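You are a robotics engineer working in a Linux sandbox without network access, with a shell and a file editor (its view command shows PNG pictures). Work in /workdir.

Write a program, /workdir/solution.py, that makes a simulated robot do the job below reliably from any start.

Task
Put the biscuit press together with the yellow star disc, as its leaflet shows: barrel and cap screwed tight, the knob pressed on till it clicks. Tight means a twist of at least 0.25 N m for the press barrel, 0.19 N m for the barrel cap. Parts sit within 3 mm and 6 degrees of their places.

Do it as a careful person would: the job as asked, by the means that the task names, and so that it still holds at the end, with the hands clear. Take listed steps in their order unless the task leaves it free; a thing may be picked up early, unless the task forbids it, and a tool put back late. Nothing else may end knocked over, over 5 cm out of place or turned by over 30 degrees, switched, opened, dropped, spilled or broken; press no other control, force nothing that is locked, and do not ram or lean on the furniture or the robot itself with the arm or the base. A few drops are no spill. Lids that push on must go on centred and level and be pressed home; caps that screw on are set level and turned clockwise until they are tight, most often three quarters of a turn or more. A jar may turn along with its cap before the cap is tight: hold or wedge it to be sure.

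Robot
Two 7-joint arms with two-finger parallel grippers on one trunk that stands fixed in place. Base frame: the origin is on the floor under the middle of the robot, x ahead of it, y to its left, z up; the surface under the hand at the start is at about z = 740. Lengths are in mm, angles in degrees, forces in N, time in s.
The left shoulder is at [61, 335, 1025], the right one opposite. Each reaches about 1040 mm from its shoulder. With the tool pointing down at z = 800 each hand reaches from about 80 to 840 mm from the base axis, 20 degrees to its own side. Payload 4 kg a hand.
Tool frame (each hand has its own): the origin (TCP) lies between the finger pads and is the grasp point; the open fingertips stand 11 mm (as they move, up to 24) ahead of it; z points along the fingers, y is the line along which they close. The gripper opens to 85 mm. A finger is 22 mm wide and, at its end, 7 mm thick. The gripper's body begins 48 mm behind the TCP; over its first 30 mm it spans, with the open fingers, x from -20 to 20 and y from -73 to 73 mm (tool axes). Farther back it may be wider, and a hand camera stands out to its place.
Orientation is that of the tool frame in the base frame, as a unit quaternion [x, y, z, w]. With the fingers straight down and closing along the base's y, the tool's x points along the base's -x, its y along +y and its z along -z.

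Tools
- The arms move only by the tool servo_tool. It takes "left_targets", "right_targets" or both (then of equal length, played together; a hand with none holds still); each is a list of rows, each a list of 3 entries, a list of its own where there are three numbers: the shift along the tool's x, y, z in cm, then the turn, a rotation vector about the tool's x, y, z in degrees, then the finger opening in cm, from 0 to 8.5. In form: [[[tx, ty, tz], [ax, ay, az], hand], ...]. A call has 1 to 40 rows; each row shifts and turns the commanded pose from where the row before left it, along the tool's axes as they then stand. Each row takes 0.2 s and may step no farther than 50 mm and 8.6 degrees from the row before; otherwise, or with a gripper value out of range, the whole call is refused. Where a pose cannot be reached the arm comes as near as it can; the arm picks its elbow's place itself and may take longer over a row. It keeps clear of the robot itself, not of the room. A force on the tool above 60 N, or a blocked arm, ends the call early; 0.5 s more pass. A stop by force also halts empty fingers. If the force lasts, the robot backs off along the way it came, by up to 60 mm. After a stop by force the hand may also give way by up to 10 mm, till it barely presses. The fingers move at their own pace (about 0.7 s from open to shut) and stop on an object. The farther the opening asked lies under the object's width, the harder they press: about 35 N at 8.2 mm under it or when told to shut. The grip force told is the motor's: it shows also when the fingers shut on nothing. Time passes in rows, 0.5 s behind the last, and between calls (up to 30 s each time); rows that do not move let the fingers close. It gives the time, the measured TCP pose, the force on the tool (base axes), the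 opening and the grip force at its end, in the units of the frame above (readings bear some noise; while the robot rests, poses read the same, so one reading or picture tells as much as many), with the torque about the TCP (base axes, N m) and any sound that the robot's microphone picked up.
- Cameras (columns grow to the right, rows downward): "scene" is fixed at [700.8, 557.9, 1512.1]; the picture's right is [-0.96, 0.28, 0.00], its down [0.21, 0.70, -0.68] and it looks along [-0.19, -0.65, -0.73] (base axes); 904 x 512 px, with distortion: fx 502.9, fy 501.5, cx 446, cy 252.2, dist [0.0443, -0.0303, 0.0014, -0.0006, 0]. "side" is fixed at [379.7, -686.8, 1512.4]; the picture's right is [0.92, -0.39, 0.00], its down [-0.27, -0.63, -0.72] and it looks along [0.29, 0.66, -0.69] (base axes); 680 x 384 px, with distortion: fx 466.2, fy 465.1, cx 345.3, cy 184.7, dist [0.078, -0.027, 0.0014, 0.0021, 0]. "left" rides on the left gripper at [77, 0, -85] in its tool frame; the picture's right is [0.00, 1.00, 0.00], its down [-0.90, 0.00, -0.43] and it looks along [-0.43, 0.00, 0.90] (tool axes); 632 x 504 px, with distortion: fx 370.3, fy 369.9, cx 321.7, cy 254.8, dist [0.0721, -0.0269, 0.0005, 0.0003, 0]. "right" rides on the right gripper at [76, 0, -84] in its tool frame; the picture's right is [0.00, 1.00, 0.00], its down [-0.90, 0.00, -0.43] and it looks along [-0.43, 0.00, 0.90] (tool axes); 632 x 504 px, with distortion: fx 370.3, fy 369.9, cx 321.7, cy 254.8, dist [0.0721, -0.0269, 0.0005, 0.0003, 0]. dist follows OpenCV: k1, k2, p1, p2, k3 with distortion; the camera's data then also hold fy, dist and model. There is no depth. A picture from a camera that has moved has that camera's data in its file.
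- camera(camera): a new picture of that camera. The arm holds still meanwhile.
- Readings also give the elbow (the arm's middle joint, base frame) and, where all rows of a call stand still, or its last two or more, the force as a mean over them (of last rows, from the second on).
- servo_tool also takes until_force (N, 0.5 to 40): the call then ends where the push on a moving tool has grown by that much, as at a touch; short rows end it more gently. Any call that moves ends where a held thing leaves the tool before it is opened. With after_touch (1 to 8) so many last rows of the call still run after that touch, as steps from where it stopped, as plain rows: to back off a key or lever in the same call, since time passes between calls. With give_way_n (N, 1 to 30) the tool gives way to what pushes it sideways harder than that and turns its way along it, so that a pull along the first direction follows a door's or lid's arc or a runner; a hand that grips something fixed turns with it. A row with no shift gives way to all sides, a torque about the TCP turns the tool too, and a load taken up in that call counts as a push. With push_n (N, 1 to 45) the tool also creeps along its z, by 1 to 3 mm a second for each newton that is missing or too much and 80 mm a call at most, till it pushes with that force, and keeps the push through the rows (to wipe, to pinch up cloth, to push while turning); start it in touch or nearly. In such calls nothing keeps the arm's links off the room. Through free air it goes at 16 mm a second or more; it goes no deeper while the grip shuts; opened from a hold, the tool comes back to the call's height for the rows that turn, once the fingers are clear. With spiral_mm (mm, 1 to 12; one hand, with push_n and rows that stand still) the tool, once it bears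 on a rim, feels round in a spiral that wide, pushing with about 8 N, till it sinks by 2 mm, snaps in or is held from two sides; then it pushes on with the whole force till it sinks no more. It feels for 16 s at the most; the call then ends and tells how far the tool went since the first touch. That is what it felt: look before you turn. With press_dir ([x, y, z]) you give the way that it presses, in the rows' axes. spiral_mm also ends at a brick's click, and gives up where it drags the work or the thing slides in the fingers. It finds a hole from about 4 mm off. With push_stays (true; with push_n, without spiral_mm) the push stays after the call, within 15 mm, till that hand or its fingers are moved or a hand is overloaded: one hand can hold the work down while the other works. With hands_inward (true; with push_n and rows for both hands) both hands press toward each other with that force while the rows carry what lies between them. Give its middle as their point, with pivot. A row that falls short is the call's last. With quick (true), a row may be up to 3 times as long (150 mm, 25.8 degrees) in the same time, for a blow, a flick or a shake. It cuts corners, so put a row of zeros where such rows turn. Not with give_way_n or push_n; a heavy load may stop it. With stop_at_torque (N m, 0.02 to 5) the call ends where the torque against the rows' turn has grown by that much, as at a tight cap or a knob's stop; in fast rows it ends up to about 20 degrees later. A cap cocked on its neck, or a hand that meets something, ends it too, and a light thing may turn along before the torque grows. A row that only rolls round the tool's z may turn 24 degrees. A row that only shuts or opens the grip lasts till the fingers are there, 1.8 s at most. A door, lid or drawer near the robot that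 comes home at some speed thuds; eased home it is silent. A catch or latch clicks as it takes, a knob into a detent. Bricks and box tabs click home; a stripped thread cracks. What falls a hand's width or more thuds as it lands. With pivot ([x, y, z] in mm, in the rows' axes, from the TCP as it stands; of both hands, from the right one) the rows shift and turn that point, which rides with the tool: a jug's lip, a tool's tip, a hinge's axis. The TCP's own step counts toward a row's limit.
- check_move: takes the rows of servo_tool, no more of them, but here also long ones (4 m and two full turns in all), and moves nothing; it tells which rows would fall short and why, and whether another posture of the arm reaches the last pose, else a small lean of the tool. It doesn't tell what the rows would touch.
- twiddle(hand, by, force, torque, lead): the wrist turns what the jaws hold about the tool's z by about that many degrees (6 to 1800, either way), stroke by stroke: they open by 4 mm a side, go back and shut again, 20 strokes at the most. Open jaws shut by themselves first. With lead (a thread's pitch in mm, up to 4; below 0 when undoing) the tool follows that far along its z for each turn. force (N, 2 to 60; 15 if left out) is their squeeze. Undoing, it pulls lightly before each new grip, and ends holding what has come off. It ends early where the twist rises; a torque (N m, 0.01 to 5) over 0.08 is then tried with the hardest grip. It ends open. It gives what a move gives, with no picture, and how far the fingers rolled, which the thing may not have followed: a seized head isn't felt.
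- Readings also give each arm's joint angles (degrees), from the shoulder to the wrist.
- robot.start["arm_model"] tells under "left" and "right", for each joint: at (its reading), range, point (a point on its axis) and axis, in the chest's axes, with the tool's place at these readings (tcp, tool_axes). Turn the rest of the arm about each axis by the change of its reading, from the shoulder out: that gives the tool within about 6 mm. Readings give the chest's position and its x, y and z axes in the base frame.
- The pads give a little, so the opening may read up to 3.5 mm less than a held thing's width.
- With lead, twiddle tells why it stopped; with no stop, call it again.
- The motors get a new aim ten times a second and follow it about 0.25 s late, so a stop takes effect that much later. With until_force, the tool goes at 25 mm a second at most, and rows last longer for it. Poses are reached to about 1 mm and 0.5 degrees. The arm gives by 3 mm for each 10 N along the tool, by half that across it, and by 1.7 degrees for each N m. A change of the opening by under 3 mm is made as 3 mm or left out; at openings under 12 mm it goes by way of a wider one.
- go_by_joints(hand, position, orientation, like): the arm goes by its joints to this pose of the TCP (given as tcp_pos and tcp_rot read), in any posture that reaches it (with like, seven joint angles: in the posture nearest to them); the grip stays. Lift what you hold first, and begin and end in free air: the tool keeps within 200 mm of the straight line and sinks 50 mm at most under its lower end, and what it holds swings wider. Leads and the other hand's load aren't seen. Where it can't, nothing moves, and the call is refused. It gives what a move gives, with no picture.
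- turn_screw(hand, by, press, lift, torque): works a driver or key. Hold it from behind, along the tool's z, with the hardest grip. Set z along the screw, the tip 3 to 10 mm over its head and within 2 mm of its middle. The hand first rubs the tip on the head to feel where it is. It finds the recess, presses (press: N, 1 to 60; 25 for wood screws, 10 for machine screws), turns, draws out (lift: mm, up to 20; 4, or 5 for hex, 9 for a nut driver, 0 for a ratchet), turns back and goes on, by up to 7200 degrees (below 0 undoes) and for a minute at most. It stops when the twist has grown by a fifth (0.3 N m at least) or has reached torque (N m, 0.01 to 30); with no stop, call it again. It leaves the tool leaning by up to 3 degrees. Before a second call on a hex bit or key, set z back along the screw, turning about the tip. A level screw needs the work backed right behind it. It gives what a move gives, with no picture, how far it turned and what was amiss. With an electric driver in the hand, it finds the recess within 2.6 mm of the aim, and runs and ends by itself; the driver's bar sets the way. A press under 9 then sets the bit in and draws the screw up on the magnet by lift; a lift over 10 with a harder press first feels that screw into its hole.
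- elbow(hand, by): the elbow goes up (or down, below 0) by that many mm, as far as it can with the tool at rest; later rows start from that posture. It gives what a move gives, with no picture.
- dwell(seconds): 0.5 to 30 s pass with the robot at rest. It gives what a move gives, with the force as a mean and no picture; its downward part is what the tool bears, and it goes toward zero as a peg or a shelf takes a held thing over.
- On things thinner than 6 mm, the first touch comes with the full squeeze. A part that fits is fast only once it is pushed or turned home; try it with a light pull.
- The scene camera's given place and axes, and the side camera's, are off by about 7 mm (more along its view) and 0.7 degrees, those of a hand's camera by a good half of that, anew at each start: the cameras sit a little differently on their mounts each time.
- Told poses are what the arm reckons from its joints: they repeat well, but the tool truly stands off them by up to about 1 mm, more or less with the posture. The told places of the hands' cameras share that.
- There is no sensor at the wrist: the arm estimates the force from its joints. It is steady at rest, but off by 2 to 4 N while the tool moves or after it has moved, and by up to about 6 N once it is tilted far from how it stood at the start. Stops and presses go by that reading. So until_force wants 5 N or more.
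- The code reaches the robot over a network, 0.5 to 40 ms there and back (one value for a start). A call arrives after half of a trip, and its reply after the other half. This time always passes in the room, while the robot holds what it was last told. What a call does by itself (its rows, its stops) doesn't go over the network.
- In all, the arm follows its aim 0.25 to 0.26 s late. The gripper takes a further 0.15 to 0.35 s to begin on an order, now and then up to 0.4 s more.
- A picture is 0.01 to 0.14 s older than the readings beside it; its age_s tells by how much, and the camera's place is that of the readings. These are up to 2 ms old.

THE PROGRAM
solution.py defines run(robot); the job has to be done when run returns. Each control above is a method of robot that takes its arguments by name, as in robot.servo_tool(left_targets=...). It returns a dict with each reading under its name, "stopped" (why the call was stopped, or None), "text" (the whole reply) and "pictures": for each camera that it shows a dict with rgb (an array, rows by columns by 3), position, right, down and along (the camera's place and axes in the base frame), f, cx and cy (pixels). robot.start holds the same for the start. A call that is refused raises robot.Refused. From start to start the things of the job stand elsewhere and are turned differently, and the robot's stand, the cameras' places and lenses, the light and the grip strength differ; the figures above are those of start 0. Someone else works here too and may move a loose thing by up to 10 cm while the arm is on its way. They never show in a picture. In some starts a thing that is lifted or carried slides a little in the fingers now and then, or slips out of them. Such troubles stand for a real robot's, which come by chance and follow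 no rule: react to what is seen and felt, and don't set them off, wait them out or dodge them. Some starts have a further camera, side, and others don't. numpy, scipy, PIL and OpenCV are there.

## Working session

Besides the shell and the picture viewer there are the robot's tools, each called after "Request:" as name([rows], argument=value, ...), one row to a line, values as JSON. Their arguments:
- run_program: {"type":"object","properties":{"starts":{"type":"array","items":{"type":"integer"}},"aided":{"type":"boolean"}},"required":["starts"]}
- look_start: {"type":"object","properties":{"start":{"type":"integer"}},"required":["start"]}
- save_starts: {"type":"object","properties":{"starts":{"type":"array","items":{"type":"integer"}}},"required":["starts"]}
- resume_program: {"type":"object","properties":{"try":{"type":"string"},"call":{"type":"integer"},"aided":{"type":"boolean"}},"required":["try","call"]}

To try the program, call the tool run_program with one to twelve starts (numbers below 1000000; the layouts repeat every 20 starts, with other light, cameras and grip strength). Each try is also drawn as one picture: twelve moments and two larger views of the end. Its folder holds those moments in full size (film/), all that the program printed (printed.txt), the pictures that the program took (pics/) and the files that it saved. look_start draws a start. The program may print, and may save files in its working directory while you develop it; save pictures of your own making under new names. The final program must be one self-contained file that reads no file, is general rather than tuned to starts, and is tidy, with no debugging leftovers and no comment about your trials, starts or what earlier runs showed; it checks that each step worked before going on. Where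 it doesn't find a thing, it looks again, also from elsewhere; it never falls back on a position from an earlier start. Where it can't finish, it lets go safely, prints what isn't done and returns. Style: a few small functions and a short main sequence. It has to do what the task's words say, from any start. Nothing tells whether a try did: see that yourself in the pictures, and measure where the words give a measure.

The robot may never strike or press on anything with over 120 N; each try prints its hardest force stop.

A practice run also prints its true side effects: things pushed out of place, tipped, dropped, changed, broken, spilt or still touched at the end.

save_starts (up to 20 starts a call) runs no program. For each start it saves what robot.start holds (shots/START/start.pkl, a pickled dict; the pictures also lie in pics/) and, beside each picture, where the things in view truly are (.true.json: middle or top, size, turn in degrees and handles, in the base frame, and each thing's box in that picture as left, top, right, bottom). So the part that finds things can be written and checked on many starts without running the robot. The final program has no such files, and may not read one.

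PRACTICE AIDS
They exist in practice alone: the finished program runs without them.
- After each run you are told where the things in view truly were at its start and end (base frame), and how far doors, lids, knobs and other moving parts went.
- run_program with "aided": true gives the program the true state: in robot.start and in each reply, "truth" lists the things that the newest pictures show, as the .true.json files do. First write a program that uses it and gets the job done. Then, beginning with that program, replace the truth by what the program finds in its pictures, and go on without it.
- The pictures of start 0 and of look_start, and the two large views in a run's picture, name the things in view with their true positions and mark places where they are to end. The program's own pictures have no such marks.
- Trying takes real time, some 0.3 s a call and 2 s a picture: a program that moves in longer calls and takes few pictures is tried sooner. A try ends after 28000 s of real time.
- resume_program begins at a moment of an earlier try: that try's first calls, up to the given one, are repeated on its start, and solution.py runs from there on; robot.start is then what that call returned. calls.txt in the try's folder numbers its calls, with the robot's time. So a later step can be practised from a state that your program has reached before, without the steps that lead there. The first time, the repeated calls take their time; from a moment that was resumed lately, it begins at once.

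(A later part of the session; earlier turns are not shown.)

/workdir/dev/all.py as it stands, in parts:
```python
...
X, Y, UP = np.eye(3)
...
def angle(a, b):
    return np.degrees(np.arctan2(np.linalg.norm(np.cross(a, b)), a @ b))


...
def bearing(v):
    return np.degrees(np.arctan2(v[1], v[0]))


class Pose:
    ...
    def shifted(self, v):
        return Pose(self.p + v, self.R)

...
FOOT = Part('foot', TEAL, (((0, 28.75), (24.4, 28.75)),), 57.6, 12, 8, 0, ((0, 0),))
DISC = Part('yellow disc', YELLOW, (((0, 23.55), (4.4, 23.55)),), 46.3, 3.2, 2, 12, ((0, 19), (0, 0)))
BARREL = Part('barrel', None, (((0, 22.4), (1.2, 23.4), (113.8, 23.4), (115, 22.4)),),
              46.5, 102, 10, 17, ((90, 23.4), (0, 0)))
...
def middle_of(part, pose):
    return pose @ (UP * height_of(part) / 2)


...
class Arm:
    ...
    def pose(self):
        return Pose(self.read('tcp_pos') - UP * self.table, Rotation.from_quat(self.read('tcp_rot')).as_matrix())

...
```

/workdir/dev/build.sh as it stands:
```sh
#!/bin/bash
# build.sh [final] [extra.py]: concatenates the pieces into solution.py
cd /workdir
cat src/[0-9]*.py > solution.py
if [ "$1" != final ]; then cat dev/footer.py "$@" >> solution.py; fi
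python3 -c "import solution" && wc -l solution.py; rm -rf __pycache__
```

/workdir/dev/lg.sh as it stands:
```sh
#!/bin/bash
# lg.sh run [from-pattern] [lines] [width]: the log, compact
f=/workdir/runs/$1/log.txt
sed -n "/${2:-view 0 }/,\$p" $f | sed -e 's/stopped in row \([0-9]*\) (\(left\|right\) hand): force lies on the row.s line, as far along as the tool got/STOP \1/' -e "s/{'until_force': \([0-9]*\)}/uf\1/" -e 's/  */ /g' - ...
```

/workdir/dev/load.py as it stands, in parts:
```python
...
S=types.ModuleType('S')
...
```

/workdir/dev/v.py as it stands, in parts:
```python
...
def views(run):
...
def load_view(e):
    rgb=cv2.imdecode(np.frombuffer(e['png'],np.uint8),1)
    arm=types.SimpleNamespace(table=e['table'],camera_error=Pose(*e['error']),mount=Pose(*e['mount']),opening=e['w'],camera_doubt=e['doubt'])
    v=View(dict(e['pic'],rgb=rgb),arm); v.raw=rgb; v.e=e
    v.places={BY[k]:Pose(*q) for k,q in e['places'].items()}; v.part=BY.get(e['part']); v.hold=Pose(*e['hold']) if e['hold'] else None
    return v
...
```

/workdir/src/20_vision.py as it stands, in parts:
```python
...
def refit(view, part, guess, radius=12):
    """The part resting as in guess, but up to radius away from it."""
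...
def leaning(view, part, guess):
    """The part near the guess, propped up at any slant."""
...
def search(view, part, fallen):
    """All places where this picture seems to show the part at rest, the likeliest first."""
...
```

View /workdir/runs/031_start117/film.png

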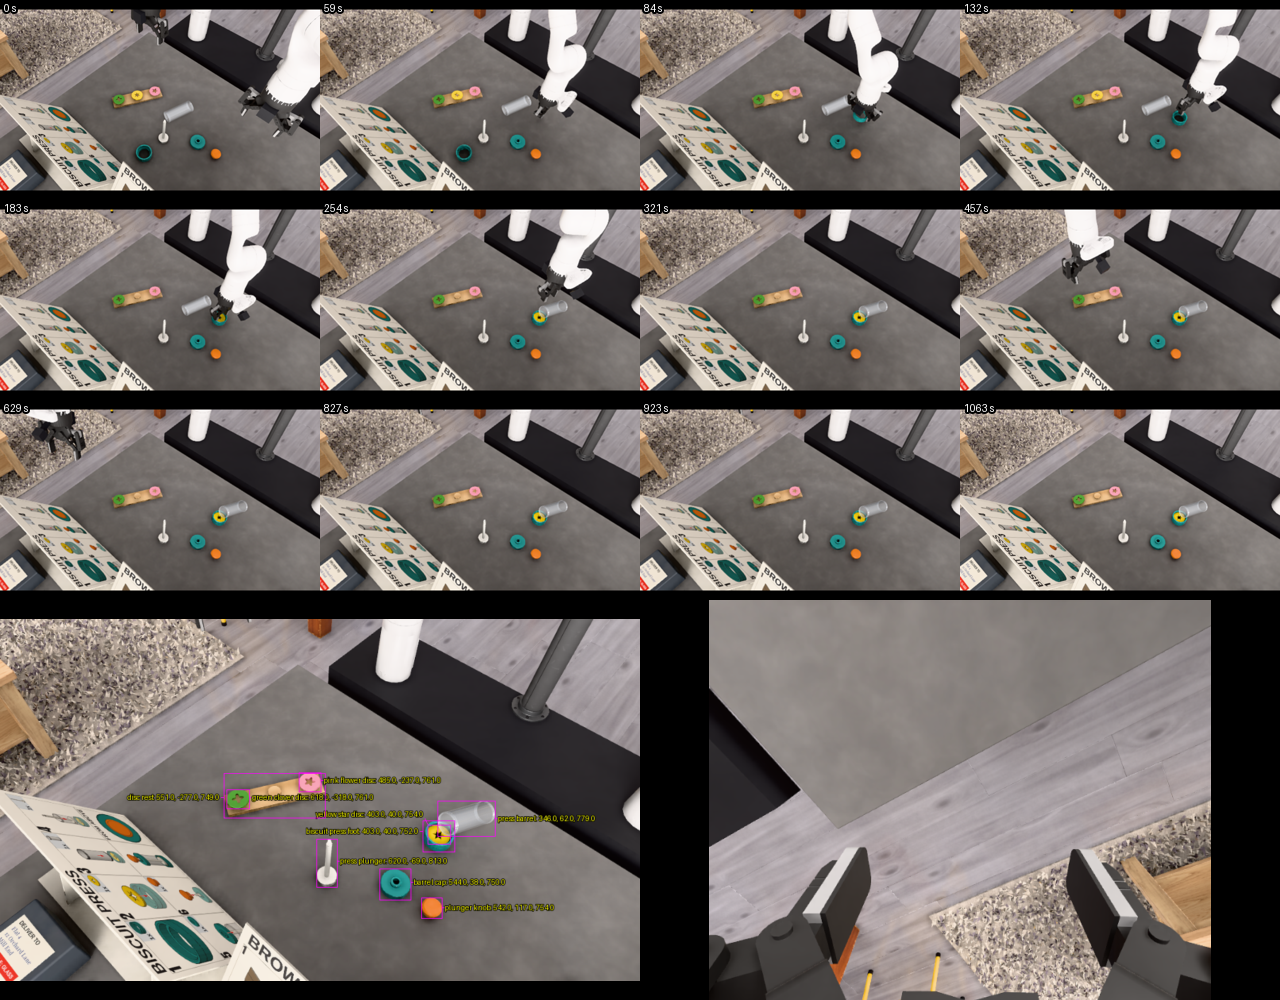

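```bash
cd /workdir; dev/lg.sh 031_start117 '> insert yellow' 130 200
```

```text
 139.3 c65 > insert yellow disc
 139.3 c65 > pick yellow disc
 142.5 c67 . R 9 [ 551. -275.6 96.5] yaw -150 lean 0.3 w 62.5 F [0.2, -0.6, -1.5] J [ 9 38 5 94 -4 48 27] ez 616 
 142.5 c68 view 17 right
 142.5 c68 = see yellow disc [ 552.3 -277.9 19. ] score 1.00 share 1.00 err [ 1.3 -0.9 0.2] true [551.0, -277.0, 761.0] tilt 0 yaw 59.0
 143.6 c69 . R 2 [ 552. -277.7 70.2] yaw -150 lean 0.3 w 62.5 F [0.8, -0.9, -0.9] J [ 9 40 4 95 -4 44 27] ez 605 
 145.5 c70 . R 7 uf10 [ 552.2 -277.5 42.3] yaw -150 lean 0.3 w 62.5 F [0.6, -0.3, -0.7] J [ 9 44 4 96 -4 41 28] ez 590 
 145.5 c71 view 18 right
 145.5 c71 = see yellow disc [ 551.9 -278. 19. ] score 1.00 share 1.00 err [ 0.9 -1. 0.2] true [551.0, -277.0, 761.0] tilt 0 yaw 59.0
 146.9 c72 . R 1 [ 552.2 -277.5 42.6] yaw -150 lean 0.2 w 46.9 F [0.5, -0.2, -0.3] J [ 9 44 4 96 -4 41 28] ez 590 
 147.6 c73 . R 1 [ 552.2 -277.5 42.6] yaw -150 lean 0.2 w 46.9 F [0.4, -0.2, -0.2] J [ 9 44 4 96 -4 41 28] ez 590 
 148.8 c74 . R 3 [ 551.4 -277.5 67. ] yaw -150 lean 0.3 w 46.9 F [-0.2, -0.4, -1.8] J [ 9 41 4 95 -4 44 27] ez 602 
 152.3 c76 . R 14 [468.1 20.5 75.1] yaw -90 lean 0.1 w 46.9 F [0.4, -0.9, -1.1] J [ 34 45 -10 85 9 51 42] ez 582 
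 152.3 c77 view 19 right
 152.3 c77 > measure_hold 
 152.3 c77 = measure_hold yellow disc moved [-1. -0.3 0.5] (underside [-1. -0.3 0.5]) turned [-0.3 0.5 0. ] scores 0.82 err [ 0.7 -0.4 -0.7] true [468.0, 20.0, 794.0] tilt 1 yaw 119.0
 152.3 c77 = see foot [404.1 40. 0. ] score 0.99 share 1.00 err [ 1.1 -0. 0.2] true [403.0, 40.0, 752.0] tilt 0 yaw 40.0
 153.7 c78 . R 3 [404.5 41.4 61.6] yaw -90 lean 0.5 w 46.9 F [0.6, -0.9, -1.0] J [ 41 44 -10 92 10 46 36] ez 590 
 155.0 c79 . R 4 uf10 [401. 38.7 50.1] yaw -90 lean 0.7 w 46.9 F [0.7, 0.5, -0.4] J [ 41 44 -10 93 10 44 34] ez 587 
 155.9 c80 . R 2 [401.4 40.4 50. ] yaw -90 lean 0.6 w 46.9 F [1.1, -0.4, -0.7] J [ 41 44 -10 93 10 44 34] ez 586 
 156.9 c81 . R 2 [401.3 38.7 50. ] yaw -90 lean 0.5 w 46.9 F [0.5, 0.0, -0.5] J [ 41 44 -10 93 10 44 34] ez 587 
 157.8 c82 . R 2 [400.6 39.6 50.3] yaw -90 lean 0.5 w 46.9 F [1.0, -0.5, -0.6] J [ 41 44 -10 93 10 44 34] ez 587 
 158.7 c83 . R 2 [401.5 40.1 48.7] yaw -90 lean 0.5 w 46.9 F [1.0, -0.2, -0.2] J [ 41 44 -10 93 10 44 34] ez 586 
 159.6 c84 . R 2 [400.6 39.4 49.2] yaw -90 lean 0.5 w 46.9 F [1.2, 0.0, -0.1] J [ 41 44 -10 93 10 44 34] ez 586 
 160.5 c85 . R 2 [401.5 38.9 47.9] yaw -90 lean 0.5 w 46.9 F [0.9, 0.3, -0.2] J [ 41 44 -10 93 10 44 34] ez 585 
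 161.4 c86 . R 2 [400.7 39.6 47.6] yaw -90 lean 0.6 w 46.9 F [1.1, 0.0, -0.1] J [ 42 44 -10 93 10 44 34] ez 585 
 162.6 c87 . R 1 [400.7 39.6 47.6] yaw -90 lean 0.6 w 60.7 F [0.9, -0.1, -0.1] J [ 42 44 -10 93 10 44 34] ez 585 
 163.3 c88 . R 1 [400.7 39.6 47.6] yaw -90 lean 0.6 w 60.7 F [1.0, -0.1, -0.2] J [ 42 44 -10 93 10 44 34] ez 585 
 164.6 c89 . R 4 [401.5 39.6 87.2] yaw -90 lean 0.6 w 60.7 F [0.6, -0.7, -1.3] J [42 41 -9 91 8 49 36] ez 604 
 164.6 c89 > feel_top yellow disc
 165.8 c91 . R 3 [403.7 40.9 89.4] yaw -105 lean 0.2 w 60.7 F [0.3, -1.4, 0.0] J [44 40 -5 91 5 49 24] ez 606 
 165.8 c92 view 20 right
 165.8 c92 = see foot [403.8 39.9 0. ] score 1.00 share 1.00 err [ 0.8 -0.1 0.2] true [403.0, 40.0, 752.0] tilt 0 yaw 40.0
 167.4 c93 . R 2 [404.4 39.5 74.9] yaw -105 lean 0.3 w 0.0 F [-0.8, -0.4, -0.7] J [43 42 -6 92 5 47 24] ez 600 
 168.1 c94 . R 1 [404.4 39.6 74.9] yaw -105 lean 0.3 w 0.0 F [-0.9, -0.2, -0.5] J [43 42 -6 92 5 47 24] ez 600 
 168.8 c95 . R 1 [404.4 39.6 75. ] yaw -105 lean 0.3 w 0.0 F [-0.7, -0.4, -0.9] J [43 42 -6 92 5 47 24] ez 600 
 173.6 c96 . R 28 uf6 [403.9 39.8 48.7] yaw -105 lean 0.3 w 0.0 F [-0.6, -1.3, 0.8] J [44 44 -5 93 5 43 24] ez 587 STOP 21
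 175.0 c97 . R 10 uf6 [403.9 39.9 48.7] yaw -105 lean 0.3 w 0.0 F [-1.0, -0.7, 0.5] J [44 44 -5 93 5 43 24] ez 587 STOP 4
 176.3 c98 . R 4 [403.9 39.1 96.4] yaw -105 lean 0.3 w 0.0 F [0.5, -1.0, -0.4] J [43 40 -6 91 5 50 24] ez 609 
 176.3 c98 = feel_top 7.4
 176.3 c98 > settle yellow disc
 177.3 c100 . R 2 [404.7 40.3 98.8] yaw -105 lean 0.3 w 64.9 F [-0.3, -1.4, -0.3] J [44 40 -6 91 5 50 24] ez 610 
 177.3 c101 view 21 right
 177.3 c101 = see foot [404. 39.9 0. ] score 1.00 share 1.00 err [ 1. -0.1 0.2] true [403.0, 40.0, 752.0] tilt 0 yaw 40.0
 180.4 c102 . R 12 uf10 [403. 40.7 47.7] yaw -105 lean 0.2 w 66.4 F [0.7, 0.6, 0.6] J [43 44 -6 93 6 43 23] ez 587 
 181.3 c103 . R 2 [403.4 40. 47.5] yaw -105 lean 0.2 w 66.4 F [0.6, 0.5, 0.5] J [43 44 -6 93 6 43 24] ez 587 
 182.2 c104 . R 2 [403.8 40. 48.9] yaw -105 lean 0.2 w 66.4 F [0.9, 0.2, 0.2] J [43 44 -6 93 6 43 24] ez 587 
 183.3 c105 . R 1 [403.9 40.1 48.9] yaw -105 lean 0.2 w 41.6 F [0.6, 0.1, 0.1] J [43 44 -6 93 6 43 24] ez 587 
 184.0 c106 . R 1 [403.9 40. 48.9] yaw -105 lean 0.2 w 41.6 F [0.6, 0.2, 0.2] J [43 44 -6 93 6 43 24] ez 587 
 185.3 c107 . R 1 [403.8 40. 48.9] yaw -105 lean 0.2 w 66.4 F [0.7, -0.1, 0.1] J [43 44 -6 93 6 43 24] ez 587 
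 186.1 c108 . R 1 [403.8 40. 48.9] yaw -105 lean 0.2 w 66.4 F [0.5, 0.2, 0.1] J [43 44 -6 93 6 43 24] ez 587 
 188.4 c109 . R 9 uf10 [403. 39.7 47.1] yaw -45 lean 0.1 w 66.4 F [0.7, -1.1, -1.5] J [ 34 46 -22 93 23 45 69] ez 577 
 189.3 c110 . R 2 [404. 40.8 48.4] yaw -45 lean 0.3 w 66.4 F [0.2, -1.2, -1.8] J [ 34 46 -22 93 22 45 69] ez 577 
 190.2 c111 . R 2 [404.5 39.8 48.5] yaw -45 lean 0.3 w 66.4 F [-0.1, -1.0, -1.4] J [ 34 46 -22 93 22 45 69] ez 577 
 191.5 c112 . R 1 [404.5 39.8 48.5] yaw -45 lean 0.2 w 41.6 F [0.0, -1.2, -1.4] J [ 34 46 -22 93 22 45 69] ez 577 
 192.2 c113 . R 1 [404.5 39.7 48.5] yaw -45 lean 0.2 w 41.6 F [0.0, -1.2, -1.5] J [ 34 46 -22 93 22 45 69] ez 577 
 193.4 c114 . R 1 [404.5 39.8 48.5] yaw -45 lean 0.2 w 66.4 F [-0.1, -1.0, -1.4] J [ 34 46 -22 93 22 45 69] ez 577 
 194.1 c115 . R 1 [404.5 39.7 48.5] yaw -45 lean 0.2 w 66.4 F [-0.1, -1.0, -1.4] J [ 34 46 -22 93 22 45 69] ez 577 
 198.0 c116 . R 17 uf10 [404.2 39.5 48.7] yaw -165 lean 0.4 w 66.4 F [-0.2, 0.3, -0.9] J [ 53 44 10 93 -10 44 -23] ez 587 
 199.3 c117 . R 1 [404.1 39.5 48.7] yaw -165 lean 0.4 w 41.6 F [-0.2, 0.3, -1.0] J [ 53 44 10 93 -10 44 -23] ez 587 
 200.0 c118 . R 1 [404.2 39.5 48.7] yaw -165 lean 0.4 w 41.6 F [-0.3, 0.5, -0.9] J [ 53 44 10 93 -10 44 -23] ez 587 
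 201.3 c119 . R 1 [404.2 39.5 48.8] yaw -165 lean 0.4 w 66.4 F [-0.1, 0.4, -1.0] J [ 53 44 10 93 -10 44 -23] ez 587 
 202.1 c120 . R 1 [404.1 39.5 48.8] yaw -165 lean 0.4 w 66.4 F [-0.2, 0.2, -0.9] J [ 53 44 10 93 -10 44 -23] ez 587 
 203.4 c121 . R 4 [403.9 39.7 99. ] yaw -165 lean 0.4 w 66.4 F [-0.5, -1.4, -1.6] J [ 54 39 11 91 -9 51 -24] ez 610 
 203.4 c121 TROUBLE in fit_part the yellow disc was caught 7 mm over its place
 203.4 c121 > withdraw 
 204.5 c122 . R 1 [403.9 39.7 98.9] yaw -165 lean 0.4 w 80.3 F [-0.5, -1.1, -1.4] J [ 54 39 11 91 -9 51 -24] ez 610 
 205.2 c123 . R 1 [403.9 39.7 99. ] yaw -165 lean 0.4 w 80.3 F [-0.5, -1.1, -1.5] J [ 54 39 11 91 -9 51 -24] ez 610 
 206.7 c124 . R 5 [403.6 39.7 163.2] yaw -165 lean 0.4 w 80.3 F [-0.4, -1.8, -1.1] J [ 54 34 12 87 -8 60 -25] ez 633 
 206.7 c124 > fit_part yellow disc
 206.7 c124 > place_foot 
 206.7 c124 > feel_top yellow disc
 207.9 c126 . R 3 [405. 39.3 89.3] yaw -165 lean 0.3 w 60.5 F [0.6, -0.4, 0.1] J [ 54 40 12 92 -10 49 -23] ez 606 
 207.9 c127 view 22 right
 207.9 c127 = see foot [404.2 39.9 0. ] score 1.00 share 1.00 err [ 1.2 -0.1 0.2] true [403.0, 40.0, 752.0] tilt 0 yaw 40.0
 209.5 c128 . R 2 [403.9 40.2 74.9] yaw -165 lean 0.2 w 0.0 F [1.1, -1.4, -1.3] J [ 54 41 12 93 -11 47 -23] ez 600 
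 210.2 c129 . R 1 [404. 40.3 75.1] yaw -165 lean 0.2 w 0.0 F [1.0, -1.4, -1.5] J [ 54 41 12 93 -11 47 -23] ez 600 
 210.9 c130 . R 1 [404. 40.3 75. ] yaw -165 lean 0.2 w 0.0 F [1.1, -1.4, -1.3] J [ 54 41 12 93 -11 47 -23] ez 600 
 216.5 c131 . R 28 uf6 [403.9 40.6 41.1] yaw -165 lean 0.2 w 0.0 F [0.7, -1.3, 0.8] J [ 54 45 11 94 -11 43 -23] ez 583 STOP 25
 217.8 c132 . R 4 [404. 40.8 89.4] yaw -165 lean 0.3 w 0.0 F [0.5, -1.1, -1.5] J [ 54 40 12 92 -10 49 -24] ez 606 
 217.8 c132 = feel_top -0.2
 217.8 c132 > fit_part barrel
 217.8 c132 > place_foot 
 217.8 c132 > insert barrel
 217.8 c132 > pick barrel
 223.6 c134 . R 25 [472.1 -81.8 86.1] yaw -21 lean 42.1 w 72.4 F [-0.6, -0.8, 1.2] J [ 0 67 -38 62 4 88 130] ez 454 
 225.5 c135 . R elbow 0 {'by': 300} [471.9 -81.7 86.3] yaw -21 lean 42.1 w 72.4 F [-0.8, -0.6, -0.1] J [ 15 61 -1 63 -23 92 149] ez 490 right hand out of reach, approached as far as the arm can: row 1
 225.5 c136 view 23 right
 225.5 c136 = see barrel [369.7 -40.2 23.4] score 0.98 share 1.00 err [ 0.3 0. -0.6] true [423.0, -61.0, 764.0] tilt 90 yaw -111.0
 226.6 c137 . R 2 [471.6 -80.4 59.6] yaw -21 lean 41.9 w 72.4 F [-2.1, -0.8, 0.3] J [ 15 63 -2 63 -22 89 150] ez 474 
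 228.6 c138 . R 7 uf10 [471.9 -79.5 32.6] yaw -21 lean 42.3 w 72.4 F [-2.4, 0.3, 0.4] J [ 15 66 -2 62 -22 88 151] ez 456 
 228.6 c139 view 24 right
 228.6 c139 = see barrel [369.9 -39.9 23.4] score 0.97 share 1.00 err [ 0.5 0.3 -0.6] true [423.0, -61.0, 764.0] tilt 90 yaw -111.0
 230.7 c140 . R 1 [471.9 -79.6 32.7] yaw -21 lean 42.3 w 46.0 F [-2.2, 0.4, 0.6] J [ 15 66 -2 62 -22 88 151] ez 456 
 231.4 c141 . R 1 [471.9 -79.6 32.7] yaw -21 lean 42.3 w 46.0 F [-2.4, 0.4, 0.5] J [ 15 66 -2 62 -22 88 151] ez 456 
 232.5 c142 . R 3 [471.4 -79.4 57.2] yaw -21 lean 42.3 w 46.0 F [-2.1, -0.7, -0.2] J [ 15 64 -2 62 -22 89 150] ez 471 
 237.3 c144 . R 18 [303.6 49.2 163. ] yaw -45 lean 47.8 w 46.0 F [2.8, -0.1, -1.2] J [92 48 20 84 26 79 48] ez 567 
 237.3 c145 view 25 right
 237.3 c145 > measure_hold 
 237.3 c145 = measure_hold barrel moved [-0.6 -0.3 -0.1] (underside [-1.1 -0.2 0.5]) turned [-0. -0.4 0. ] scores 0.76 0.64 0.76 0.64 0.77 0.64 0.35 0.40 0.55 0.68 0.06 0.04 0.21 0.23 err [ 1.1 -1. 0.
 237.3 c145 = see foot [403.9 39.5 0. ] score 0.99 share 0.80 err [ 0.9 -0.5 0.2] true [403.0, 40.0, 752.0] tilt 0 yaw 40.0
 239.1 c146 . R 4 [397.9 45.4 148.3] yaw -45 lean 47.2 w 46.0 F [2.2, 0.7, -1.1] J [82 51 20 80 29 73 54] ez 550 
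 240.2 c147 . R 3 uf10 [402.5 45.5 140.4] yaw -45 lean 47.2 w 46.0 F [1.8, -0.3, -1.9] J [82 52 20 80 29 73 54] ez 545 
 241.2 c148 . R 2 [403.3 44.8 140.5] yaw -45 lean 47.2 w 46.0 F [2.1, 0.3, -2.1] J [82 51 20 80 29 72 54] ez 546 
 243.2 c149 . R 11 uf6 [403.6 45.6 135.1] yaw -45 lean 47.2 w 46.0 F [2.6, 0.1, -1.3] J [82 52 21 80 28 72 55] ez 541 STOP 8
 244.6 c150 . R 7 uf6 [403.4 45.8 135.1] yaw -45 lean 47.2 w 46.0 F [2.4, 0.3, -1.3] J [82 52 21 80 28 72 55] ez 541 STOP 4
 245.5 c151 . R 2 [403.5 45.8 135.9] yaw -45 lean 47.2 w 46.0 F [2.9, 0.3, -2.7] J [82 52 21 80 28 72 55] ez 542 
 246.6 c152 . R 1 [403.5 45.8 136. ] yaw -45 lean 47.2 w 60.5 F [2.7, 0.1, -2.0] J [82 52 21 80 28 72 55] ez 542 
 247.3 c153 . R 1 [403.5 45.8 135.9] yaw -45 lean 47.2 w 60.5 F [2.6, 0.1, -2.0] J [82 52 21 80 28 72 55] ez 542 
 248.6 c154 . R 4 [403. 45.4 175.3] yaw -45 lean 47.2 w 60.5 F [2.7, 0.5, -2.5] J [82 48 21 79 29 76 57] ez 562 
 248.6 c154 > feel_top barrel
 251.6 c156 . R 12 [404. 39.9 196.4] yaw -105 lean 0.4 w 60.5 F [0.8, -0.9, -1.0] J [ 59 32 19 85 -11 65 37] ez 640 
 251.6 c157 view 26 right
 251.6 c157 = see foot [404.1 39.5 0. ] score 0.93 share 1.00 err [ 1.1 -0.5 0.2] true [403.0, 40.0, 752.0] tilt 0 yaw 40.0
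 253.3 c158 . R 2 [404.3 38.7 182.2] yaw -105 lean 0.3 w 36.3 F [0.0, -1.1, -1.3] J [ 58 33 18 86 -11 63 38] ez 636 
 254.0 c159 . R 1 [404.3 38.7 182.3] yaw -105 lean 0.3 w 36.3 F [0.0, -1.5, -1.4] J [ 58 33 18 86 -11 63 38] ez 636 
 254.7 c160 . R 1 [404.3 38.7 182.2] yaw -105 lean 0.3 w 36.3 F [0.1, -1.3, -1.2] J [ 58 33 18 86 -11 63 38] ez 636 
 260.0 c161 . R 24 uf6 [403.8 38.8 149.6] yaw -105 lean 0.3 w 36.3 F [0.2, -0.9, -0.3] J [ 58 35 17 88 -12 58 38] ez 627 
 261.3 c162 . R 4 [403.6 38.7 189.8] yaw -105 lean 0.3 w 36.3 F [-0.9, -2.1, -0.1] J [ 59 33 19 85 -12 64 38] ez 638 
 261.3 c162 = feel_top -5.4
 261.3 c162 = lose LOST barrel [404.1 39.5 0. ]
 261.3 c162 TROUBLE in fit_part the barrel is not in the press
 261.3 c162 > withdraw 
 262.4 c163 . R 1 [403.6 38.7 189.9] yaw -105 lean 0.3 w 50.4 F [-1.1, -2.2, -0.2] J [ 59 33 19 85 -12 64 38] ez 638 
 263.1 c164 . R 1 [403.7 38.7 189.9] yaw -105 lean 0.3 w 50.4 F [-1.1, -2.0, -0.2] J [ 59 33 19 85 -12 64 38] ez 638 
 264.7 c165 . R 5 [404.3 38.6 255. ] yaw -105 lean 0.2 w 50.4 F [0.0, -1.8, -0.9] J [ 58 29 19 78 -10 74 36] ez 651 
 264.7 c165 > survey 
 265.9 c167 . R 3 [409.7 70.7 299.7] yaw -100 lean 0.3 w 85.1 F [0.4, -1.7, -0.8] J [58 32 18 66 -9 84 38] ez 642 
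 265.9 c168 view 27 right
 272.0 c170 . R 11 [ 636. -208. 301.3] yaw -100 lean 0.3 w 85.1 F [0.7, -1.3, -1.9] J [ 20 41 21 49 -14 92 76] ez 600 
```

```bash
cd /workdir; for s in 118 119 121 122 125; do echo == $s; head -4 runs/031_start$s/printed.txt; grep -E 'see foot|= feel_top' runs/031_start$s/log.txt | sed -n '12,22p' | cut -c1-150; done; cat dev/v.py | head -50
cat > /tmp/q.py <<'E'
import pickle,sys,numpy as np,cv2
tiles=[]
for s in (118,119,121,122,125,117):
    V=pickle.load(open(f'/workdir/runs/031_start{s}/views.pkl','rb'))
    vs=[e for e in V if 'yellow disc' in e['fitted']][:3]
    for e in vs:
        t={x['name']:x for x in e['truth']}
        d,f=t.get('yellow star disc'),t.get('biscuit press foot')
        print(s,e['n'],d and (d['centre'],d['tilt'],d['yaw']),f and f['centre'])
        im=cv2.imdecode(np.frombuffer(e['png'],np.uint8),1)[...,::-1]
        tiles.append(cv2.resize(im[100:420,160:480],(213,213),interpolation=cv2.INTER_AREA))
while len(tiles)%6: tiles.append(tiles[0]*0)
cv2.imwrite('/tmp/q.png',np.vstack([np.hstack(tiles[i:i+6]) for i in range(0,len(tiles),6)]))
E
python3 /tmp/q.py
```

```text
== 118
offset yellow disc [-6.   0.2  0. ]
Trouble: the yellow disc was caught 6 mm over its place.
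Trouble: the yellow disc was caught 11 mm over its place.
Trouble: the yellow disc was caught 11 mm over its place.
 137.6 c67    = see foot [402.8   3.9   0. ] score 1.00 share 1.00 err [-3.2  2.9  0.2] true [406.0, 1.0, 752.0] tilt 0 yaw -164.0
 152.1 c79      = see foot [405.3   0.6   0. ] score 0.98 share 0.82 err [-0.7 -0.4  0.2] true [406.0, 1.0, 752.0] tilt 0 yaw -164.0
 163.2 c91      = see foot [405.8   1.4   0. ] score 0.96 share 1.00 err [-0.2  0.4  0.2] true [406.0, 1.0, 752.0] tilt 0 yaw -164.0
 173.9 c97    = feel_top 5.9
 175.4 c100      = see foot [404.7   1.3   0. ] score 1.00 share 1.00 err [-0.3  0.3  0.2] true [405.0, 1.0, 752.0] tilt 0 yaw -164.0
 210.3 c131      = see foot [408.9  -0.6   0. ] score 0.83 share 1.00 err [-0.1  0.4  0.2] true [409.0, -1.0, 752.0] tilt 0 yaw -163.0
 220.5 c137    = feel_top 10.8
 221.5 c140      = see foot [407.8  -1.3   0. ] score 0.83 share 1.00 err [-0.2 -0.3  0.2] true [408.0, -1.0, 752.0] tilt 0 yaw -163.0
 248.8 c163      = see foot [412.4  -1.5   0. ] score 0.83 share 1.00 err [ 0.4 -0.5  0.2] true [412.0, -1.0, 752.0] tilt 0 yaw -163.0
 259.0 c169    = feel_top 11.2
 260.4 c172      = see foot [411.7  -1.2   0. ] score 0.82 share 1.00 err [-0.3 -0.2  0.2] true [412.0, -1.0, 752.0] tilt 0 yaw -163.0
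== 119
offset yellow disc [-2.8  1.   0. ]
Trouble: the yellow disc was caught 8 mm over its place.
Trouble: the yellow disc was caught 12 mm over its place.
Trouble: the yellow disc was caught 12 mm over its place.
 125.7 c65    = see foot [439.  102.2   0. ] score 1.00 share 1.00 err [-2.   0.2  0.2] true [441.0, 102.0, 752.0] tilt 0 yaw -170.0
 142.2 c77      = see foot [440.5 101.9   0. ] score 1.00 share 0.94 err [-0.5 -0.1  0.2] true [441.0, 102.0, 752.0] tilt 0 yaw -170.0
 153.1 c89      = see foot [440.9 102.4   0. ] score 1.00 share 1.00 err [-0.1  0.4  0.2] true [441.0, 102.0, 752.0] tilt 0 yaw -170.0
 164.0 c95    = feel_top 7.5
 165.6 c98      = see foot [439.8 102.1   0. ] score 1.00 share 1.00 err [-0.2  0.1  0.2] true [440.0, 102.0, 752.0] tilt 0 yaw -169.0
 205.5 c134      = see foot [442.7 100.3   0. ] score 0.85 share 1.00 err [0.7 0.3 0.2] true [442.0, 100.0, 752.0] tilt 0 yaw -169.0
 215.8 c140    = feel_top 11.6
 216.8 c143      = see foot [441.9 100.    0. ] score 0.84 share 1.00 err [-0.1  0.   0.2] true [442.0, 100.0, 752.0] tilt 0 yaw -169.0
 243.7 c165      = see foot [445.6 100.4   0. ] score 0.83 share 1.00 err [-0.4  0.4  0.2] true [446.0, 100.0, 752.0] tilt 0 yaw -168.0
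 253.8 c171    = feel_top 12.0
 254.9 c174      = see foot [445.  100.8   0. ] score 0.83 share 1.00 err [-0.   0.8  0.2] true [445.0, 100.0, 752.0] tilt 0 yaw -168.0
== 121
Trouble: the barrel is no longer where it was.
offset yellow disc [ 1.5 -2.6  0. ]
Trouble: the yellow disc was caught 8 mm over its place.
Trouble: the yellow disc was caught 10 mm over its place.
 168.1 c81    = see foot [519.2 -77.4   0. ] score 0.99 share 1.00 err [0.2 2.6 0.2] true [519.0, -80.0, 752.0] tilt 0 yaw 29.0
 172.8 c84    = see foot [522.6 -80.6   0. ] score 1.00 share 1.00 err [ 3.6 -0.6  0.2] true [519.0, -80.0, 752.0] tilt 0 yaw 29.0
 175.4 c87    = see foot [522.5 -81.1   0. ] score 1.00 share 1.00 err [ 3.5 -1.1  0.2] true [519.0, -80.0, 752.0] tilt 0 yaw 29.0
 188.9 c99      = see foot [520.  -80.8   0. ] score 1.00 share 1.00 err [ 1.  -0.8  0.2] true [519.0, -80.0, 752.0] tilt 0 yaw 29.0
 198.4 c110      = see foot [520.  -80.3   0. ] score 1.00 share 1.00 err [ 1.  -0.3  0.2] true [519.0, -80.0, 752.0] tilt 0 yaw 29.0
 209.1 c116    = feel_top 8.2
 210.6 c119      = see foot [520.  -80.6   0. ] score 1.00 share 1.00 err [ 1.  -0.6  0.2] true [519.0, -80.0, 752.0] tilt 0 yaw 29.0
 239.0 c143      = see foot [516.9 -79.8   0. ] score 1.00 share 1.00 err [ 0.9 -0.8  0.2] true [516.0, -79.0, 752.0] tilt 0 yaw 29.0
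 249.2 c149    = feel_top 9.5
 250.2 c152      = see foot [517.4 -80.    0. ] score 1.00 share 1.00 err [ 0.4 -1.   0.2] true [517.0, -79.0, 752.0] tilt 0 yaw 29.0
 280.7 c178      = see foot [514.8 -78.6   0. ] score 1.00 share 1.00 err [ 0.8 -0.6  0.2] true [514.0, -78.0, 752.0] tilt 0 yaw 29.0
== 122
offset yellow disc [0.4 6.  0. ]
Trouble: the yellow disc was caught 10 mm over its place.
Trouble: the yellow disc was caught 8 mm over its place.
Trouble: the yellow disc was caught 10 mm over its place.
 137.4 c66    = see foot [468.2  -6.1   0. ] score 1.00 share 1.00 err [ 5.2 -0.1  0.2] true [463.0, -6.0, 752.0] tilt 0 yaw -155.0
 151.1 c78      = see foot [463.5  -7.1   0. ] score 0.98 share 1.00 err [ 0.5 -1.1  0.2] true [463.0, -6.0, 752.0] tilt 0 yaw -155.0
 164.7 c92      = see foot [463.2  -7.3   0. ] score 0.98 share 1.00 err [ 0.2 -1.3  0.2] true [463.0, -6.0, 752.0] tilt 0 yaw -155.0
 174.7 c98    = feel_top 10.2
 176.1 c101      = see foot [463.3  -7.1   0. ] score 0.98 share 1.00 err [ 0.3 -1.1  0.2] true [463.0, -6.0, 752.0] tilt 0 yaw -155.0
 203.9 c124      = see foot [460.6 -11.8   0. ] score 1.00 share 1.00 err [ 0.6 -0.8  0.2] true [460.0, -11.0, 752.0] tilt 0 yaw -155.0
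 213.5 c130    = feel_top 7.7
 214.6 c133      = see foot [460.2 -11.4   0. ] score 1.00 share 1.00 err [ 0.2 -1.4  0.2] true [460.0, -10.0, 752.0] tilt 0 yaw -155.0
 254.5 c164      = see foot [459.5 -16.9   0. ] score 0.99 share 1.00 err [ 0.5 -0.9  0.2] true [459.0, -16.0, 752.0] tilt 0 yaw -155.0
 264.6 c170    = feel_top 9.9
 266.1 c173      = see foot [459.1 -17.1   0. ] score 1.00 share 1.00 err [ 0.1 -1.1  0.2] true [459.0, -16.0, 752.0] tilt 0 yaw -155.0
== 125
Trouble: the foot slipped out of the fingers.
Trouble: the foot is no longer where it was.
offset yellow disc [0.3 6.  0. ]
Trouble: the yellow disc was caught 9 mm over its place.
 162.0 c97    = see foot [595.7  36.7   0. ] score 1.00 share 1.00 err [-3.3 -3.3  0.2] true [599.0, 40.0, 752.0] tilt 0 yaw -86.0
 165.2 c99    = see foot [597.4  42.    0. ] score 0.95 share 1.00 err [-1.6  2.   0.2] true [599.0, 40.0, 752.0] tilt 0 yaw -86.0
 168.6 c101    = see foot [602.2  41.6   0. ] score 0.94 share 1.00 err [3.2 1.6 0.2] true [599.0, 40.0, 752.0] tilt 0 yaw -86.0
 171.2 c104    = see foot [603.7  42.3  -0. ] score 0.99 share 1.00 err [4.7 2.3 0.2] true [599.0, 40.0, 752.0] tilt 0 yaw -86.0
 185.2 c118      = see foot [599.3  39.    0. ] score 1.00 share 1.00 err [ 0.3 -1.   0.2] true [599.0, 40.0, 752.0] tilt 0 yaw -86.0
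 194.0 c128      = see foot [598.6  39.5   0. ] score 0.96 share 1.00 err [-0.4 -0.5  0.2] true [599.0, 40.0, 752.0] tilt 0 yaw -86.0
 203.8 c134    = feel_top 9.2
 205.3 c137      = see foot [598.8  39.2   0. ] score 0.98 share 1.00 err [-0.2 -0.8  0.2] true [599.0, 40.0, 752.0] tilt 0 yaw -86.0
 233.6 c161      = see foot [595.9  35.7   0. ] score 0.98 share 1.00 err [-0.1 -1.3  0.2] true [596.0, 37.0, 752.0] tilt 0 yaw -86.0
 244.3 c167    = feel_top 7.5
 245.3 c170      = see foot [596.   35.3   0. ] score 0.98 share 1.00 err [-0.  -1.7  0.2] true [596.0, 37.0, 752.0] tilt 0 yaw -86.0
"""Loads the logged views of a run."""
from load import *
import pickle, mont
BY={p.name:p for p in PARTS}
def views(run):
    out=[]
    for e in pickle.load(open(f'/workdir/runs/{run}/views.pkl','rb')):
        rgb=cv2.imdecode(np.frombuffer(e['png'],np.uint8),1)
        arm=types.SimpleNamespace(table=e['table'],camera_error=Pose(*e['error']),mount=Pose(*e['mount']),opening=e['w'],camera_doubt=e['doubt'])
        v=View(dict(e['pic'],rgb=rgb),arm); v.raw=rgb; v.e=e
        v.places={BY[k]:Pose(*q) for k,q in e['places'].items()}; v.part=BY.get(e['part']); v.hold=Pose(*e['hold']) if e['hold'] else None
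        out.append(v)
    return out
def show(run,ns,cols=3,w=632):
    V=views(run); ims=[]
    for n in ns:
        v=V[n]; items=[(p,q) for p,q in v.places.items() if in_view(v,p,q)>0.3]+([(v.part,v.tool@v.hold)] if v.part else [])
        ims.append(overlay(v,items,mask=False))
    mont.mont(ims,'/workdir/dev/m1.png',cols,w,int(w*504/632),ns)
def load_view(e):
    rgb=cv2.imdecode(np.frombuffer(e['png'],np.uint8),1)
    arm=types.SimpleNamespace(table=e['table'],camera_error=Pose(*e['error']),mount=Pose(*e['mount']),opening=e['w'],camera_doubt=e['doubt'])
    v=View(dict(e['pic'],rgb=rgb),arm); v.raw=rgb; v.e=e
    v.places={BY[k]:Pose(*q) for k,q in e['places'].items()}; v.part=BY.get(e['part']); v.hold=Pose(*e['hold']) if e['hold'] else None
    return v
if __name__=='__main__':
    show(sys.argv[1],[int(a) for a in sys.argv[2:]])
118 21 ([402.0, 2.0, 760.0], 40, -145.0) [406.0, 1.0, 752.0]
118 22 ([401.0, 2.0, 760.0], 39, -145.0) [405.0, 1.0, 752.0]
118 23 ([405.0, 0.0, 760.0], 39, -145.0) [409.0, -1.0, 752.0]
119 20 ([437.0, 103.0, 760.0], 40, -174.0) [441.0, 102.0, 752.0]
119 21 ([436.0, 103.0, 760.0], 38, -174.0) [440.0, 102.0, 752.0]
119 22 ([439.0, 101.0, 760.0], 39, -174.0) [442.0, 100.0, 752.0]
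121 27 ([522.0, -81.0, 760.0], 26, 109.0) [519.0, -80.0, 752.0]
121 28 ([522.0, -81.0, 760.0], 26, 109.0) [519.0, -80.0, 752.0]
121 29 ([519.0, -80.0, 760.0], 25, 111.0) [516.0, -79.0, 752.0]
122 21 ([464.0, -2.0, 761.0], 45, 178.0) [463.0, -6.0, 752.0]
122 22 ([464.0, -3.0, 761.0], 30, 179.0) [463.0, -6.0, 752.0]
122 23 ([461.0, -8.0, 761.0], 29, 177.0) [460.0, -11.0, 752.0]
125 30 ([600.0, 42.0, 760.0], 25, 82.0) [599.0, 40.0, 752.0]
125 31 ([600.0, 43.0, 760.0], 25, 81.0) [599.0, 40.0, 752.0]
125 32 ([597.0, 39.0, 760.0], 24, 81.0) [596.0, 37.0, 752.0]
117 20 ([401.0, 40.0, 760.0], 15, 120.0) [403.0, 40.0, 752.0]
117 21 ([401.0, 40.0, 760.0], 15, 120.0) [403.0, 40.0, 752.0]
117 22 ([403.0, 40.0, 754.0], 0, 120.0) [403.0, 40.0, 752.0]
```

View /tmp/q.png

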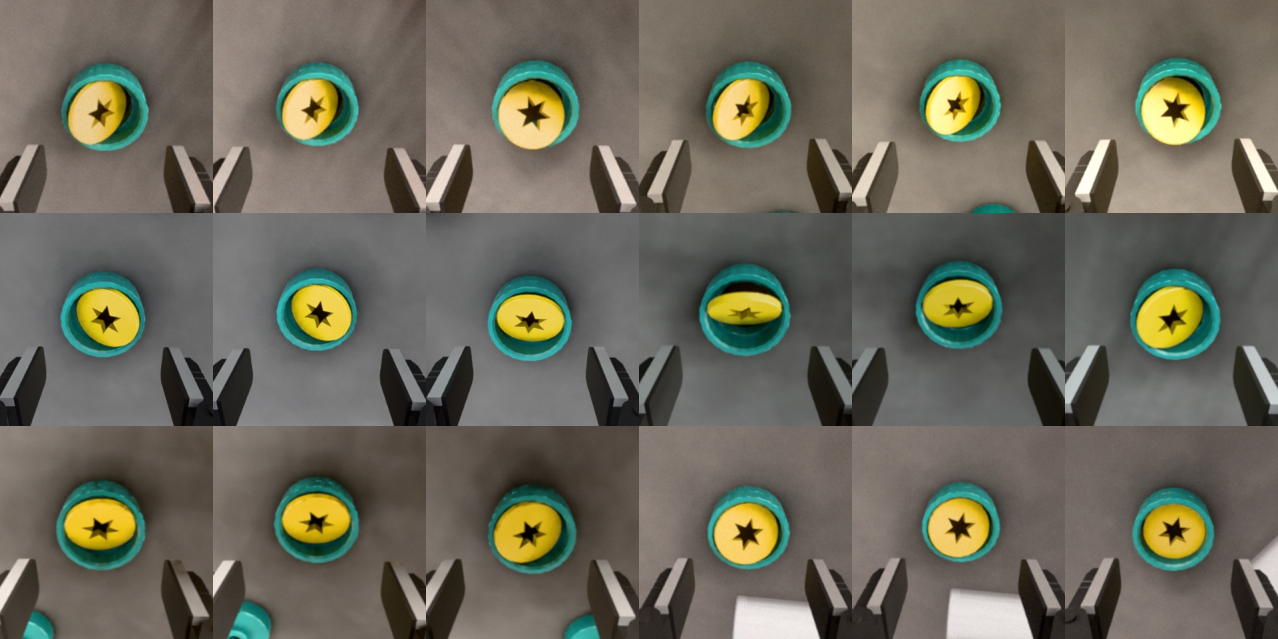

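```bash
cd /workdir; export OMP_NUM_THREADS=1 OPENBLAS_NUM_THREADS=1; dev/build.sh final; cat dev/load.py; cd dev; cat > /tmp/q.py <<'E'
from v import *
import time
for s in (118,119,121,122,125,117):
    E=pickle.load(open(f'/workdir/runs/031_start{s}/views.pkl','rb'))
    for e in [e for e in E if 'yellow disc' in e['fitted']][:3]:
        v=load_view(e); t={x['name']:x for x in e['truth']}; d,f=t['yellow star disc'],t['biscuit press foot']
        foot=refit(v,FOOT,v.places[FOOT]).pose
        sg=leaning(v,DISC,foot.shifted(UP*18))
        print(s,e['n'],'true off',np.array(d['centre'])-f['centre'],'tilt',d['tilt'],'| fit',(middle_of(DISC,sg.pose)-foot.p).round(1),'tilt %.0f high %.0f true %.0f score %.2f'%(angle(sg.pose.axis,UP),bearing(-sg.pose.axis),bearing(np.array(d['centre'])-f['centre']),sg.score))
E=pickle.load(open(f'/workdir/runs/031_start117/views.pkl','rb'))
for e in E[26:42]:
    v=load_view(e); t={x['name']:x for x in e['truth']}; b=t.get('press barrel')
    t0=time.time(); S=search(v,BARREL,True)
    print(e['n'],b and (b['centre'],b['tilt'],b['yaw']),[(middle_of(BARREL,s.pose).round().tolist(),round(angle(s.pose.axis,UP)),round(float(s.score),2)) for s in S[:3]],'%.1f s'%(time.time()-t0))
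E
PYTHONPATH=. python3 /tmp/q.py; python3 v.py 031_start117 26 27 28 29 30 31
```

```text
1339 solution.py
import glob,sys,types
sys.path.insert(0,'/workdir/dev')
S=types.ModuleType('S')
exec(compile(''.join(open(f).read() for f in sorted(glob.glob('/workdir/src/[0-9]*.py'))),'/workdir/dev/all.py','exec'),S.__dict__)
open('/workdir/dev/all.py','w').write(''.join(open(f).read() for f in sorted(glob.glob('/workdir/src/[0-9]*.py'))))
globals().update({k:v for k,v in S.__dict__.items() if not k.startswith('__')})
np.set_printoptions(precision=2,suppress=True,linewidth=200)
NAMES={'foot':'biscuit press foot','yellow disc':'yellow star disc','barrel':'press barrel','plunger':'press plunger','cap':'barrel cap','knob':'plunger knob'}
def truth_of(tr,part):
    for t in tr if isinstance(tr,list) else tr['things']:
        if t['name']==NAMES[part.name]: return t
def view_of(e,fix=None):
    tool=Pose(np.array(e['p'])-UP*740,Rotation.from_quat(e['q']).as_matrix())
    arm=types.SimpleNamespace(table=740,camera_error=fix or Pose([0,0,0]),mount=tool.inv()@camera_pose(e['pic'],740),opening=e['w'],camera_doubt=0 if fix else 5)
    v=View(e['pic'],arm); v.raw=e['pic']['rgb']; return v
def overlay(v,items,crop=None,k=1,mask=True):
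    im=v.raw[...,::-1].copy()
    if mask: im[(v.clear==0)]=im[(v.clear==0)]*0.7+np.array([60,0,0])
    x0=y0=0
    if crop is not None:
        uv=np.concatenate([v.project(p@body_of(part)) for part,p in items]); x0,y0=np.maximum(uv.min(0)-crop,0).astype(int); x1,y1=np.maximum(uv.max(0)+crop,[x0+5,y0+5]).astype(int); im=im[y0:y1,x0:x1]
        if im.size==0: return np.zeros((10,10,3),np.uint8)
    im=cv2.resize(im,None,fx=k,fy=k,interpolation=cv2.INTER_CUBIC)
    for part,p in items:
        pts,n,e,seen,sharp=edges(v,part,p,2); uv=v.project(p@pts); good=sharp&(np.abs(misfit(v,p,pts,n,e))<1)
        for q,g,s in zip(uv,good,seen):
            cv2.circle(im,tuple(int(round(a)) for a in (q-[x0,y0]+0.5)*k-0.5),1 if k>1 else 0,(0,255,0) if g else (0,0,255) if s else (255,0,0),-1)
    return imTraceback (most recent call last):
  File "/tmp/q.py", line 1, in <module>
    from v import *
  File "/workdir/dev/v.py", line 2, in <module>
    from load import *
  File "/workdir/dev/load.py", line 4, in <module>
    exec(compile(''.join(open(f).read() for f in sorted(glob.glob('/workdir/src/[0-9]*.py'))),'/workdir/dev/all.py','exec'),S.__dict__)
    ~~~~^^^^^^^^^^^^^^^^^^^^^^^^^^^^^^^^^^^^^^^^^^^^^^^^^^^^^^^^^^^^^^^^^^^^^^^^^^^^^^^^^^^^^^^^^^^^^^^^^^^^^^^^^^^^^^^^^^^^^^^^^^^^^^^
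  File "/workdir/dev/all.py", line 14, in <module>
    import cv2
ModuleNotFoundError: No module named 'cv2'
```

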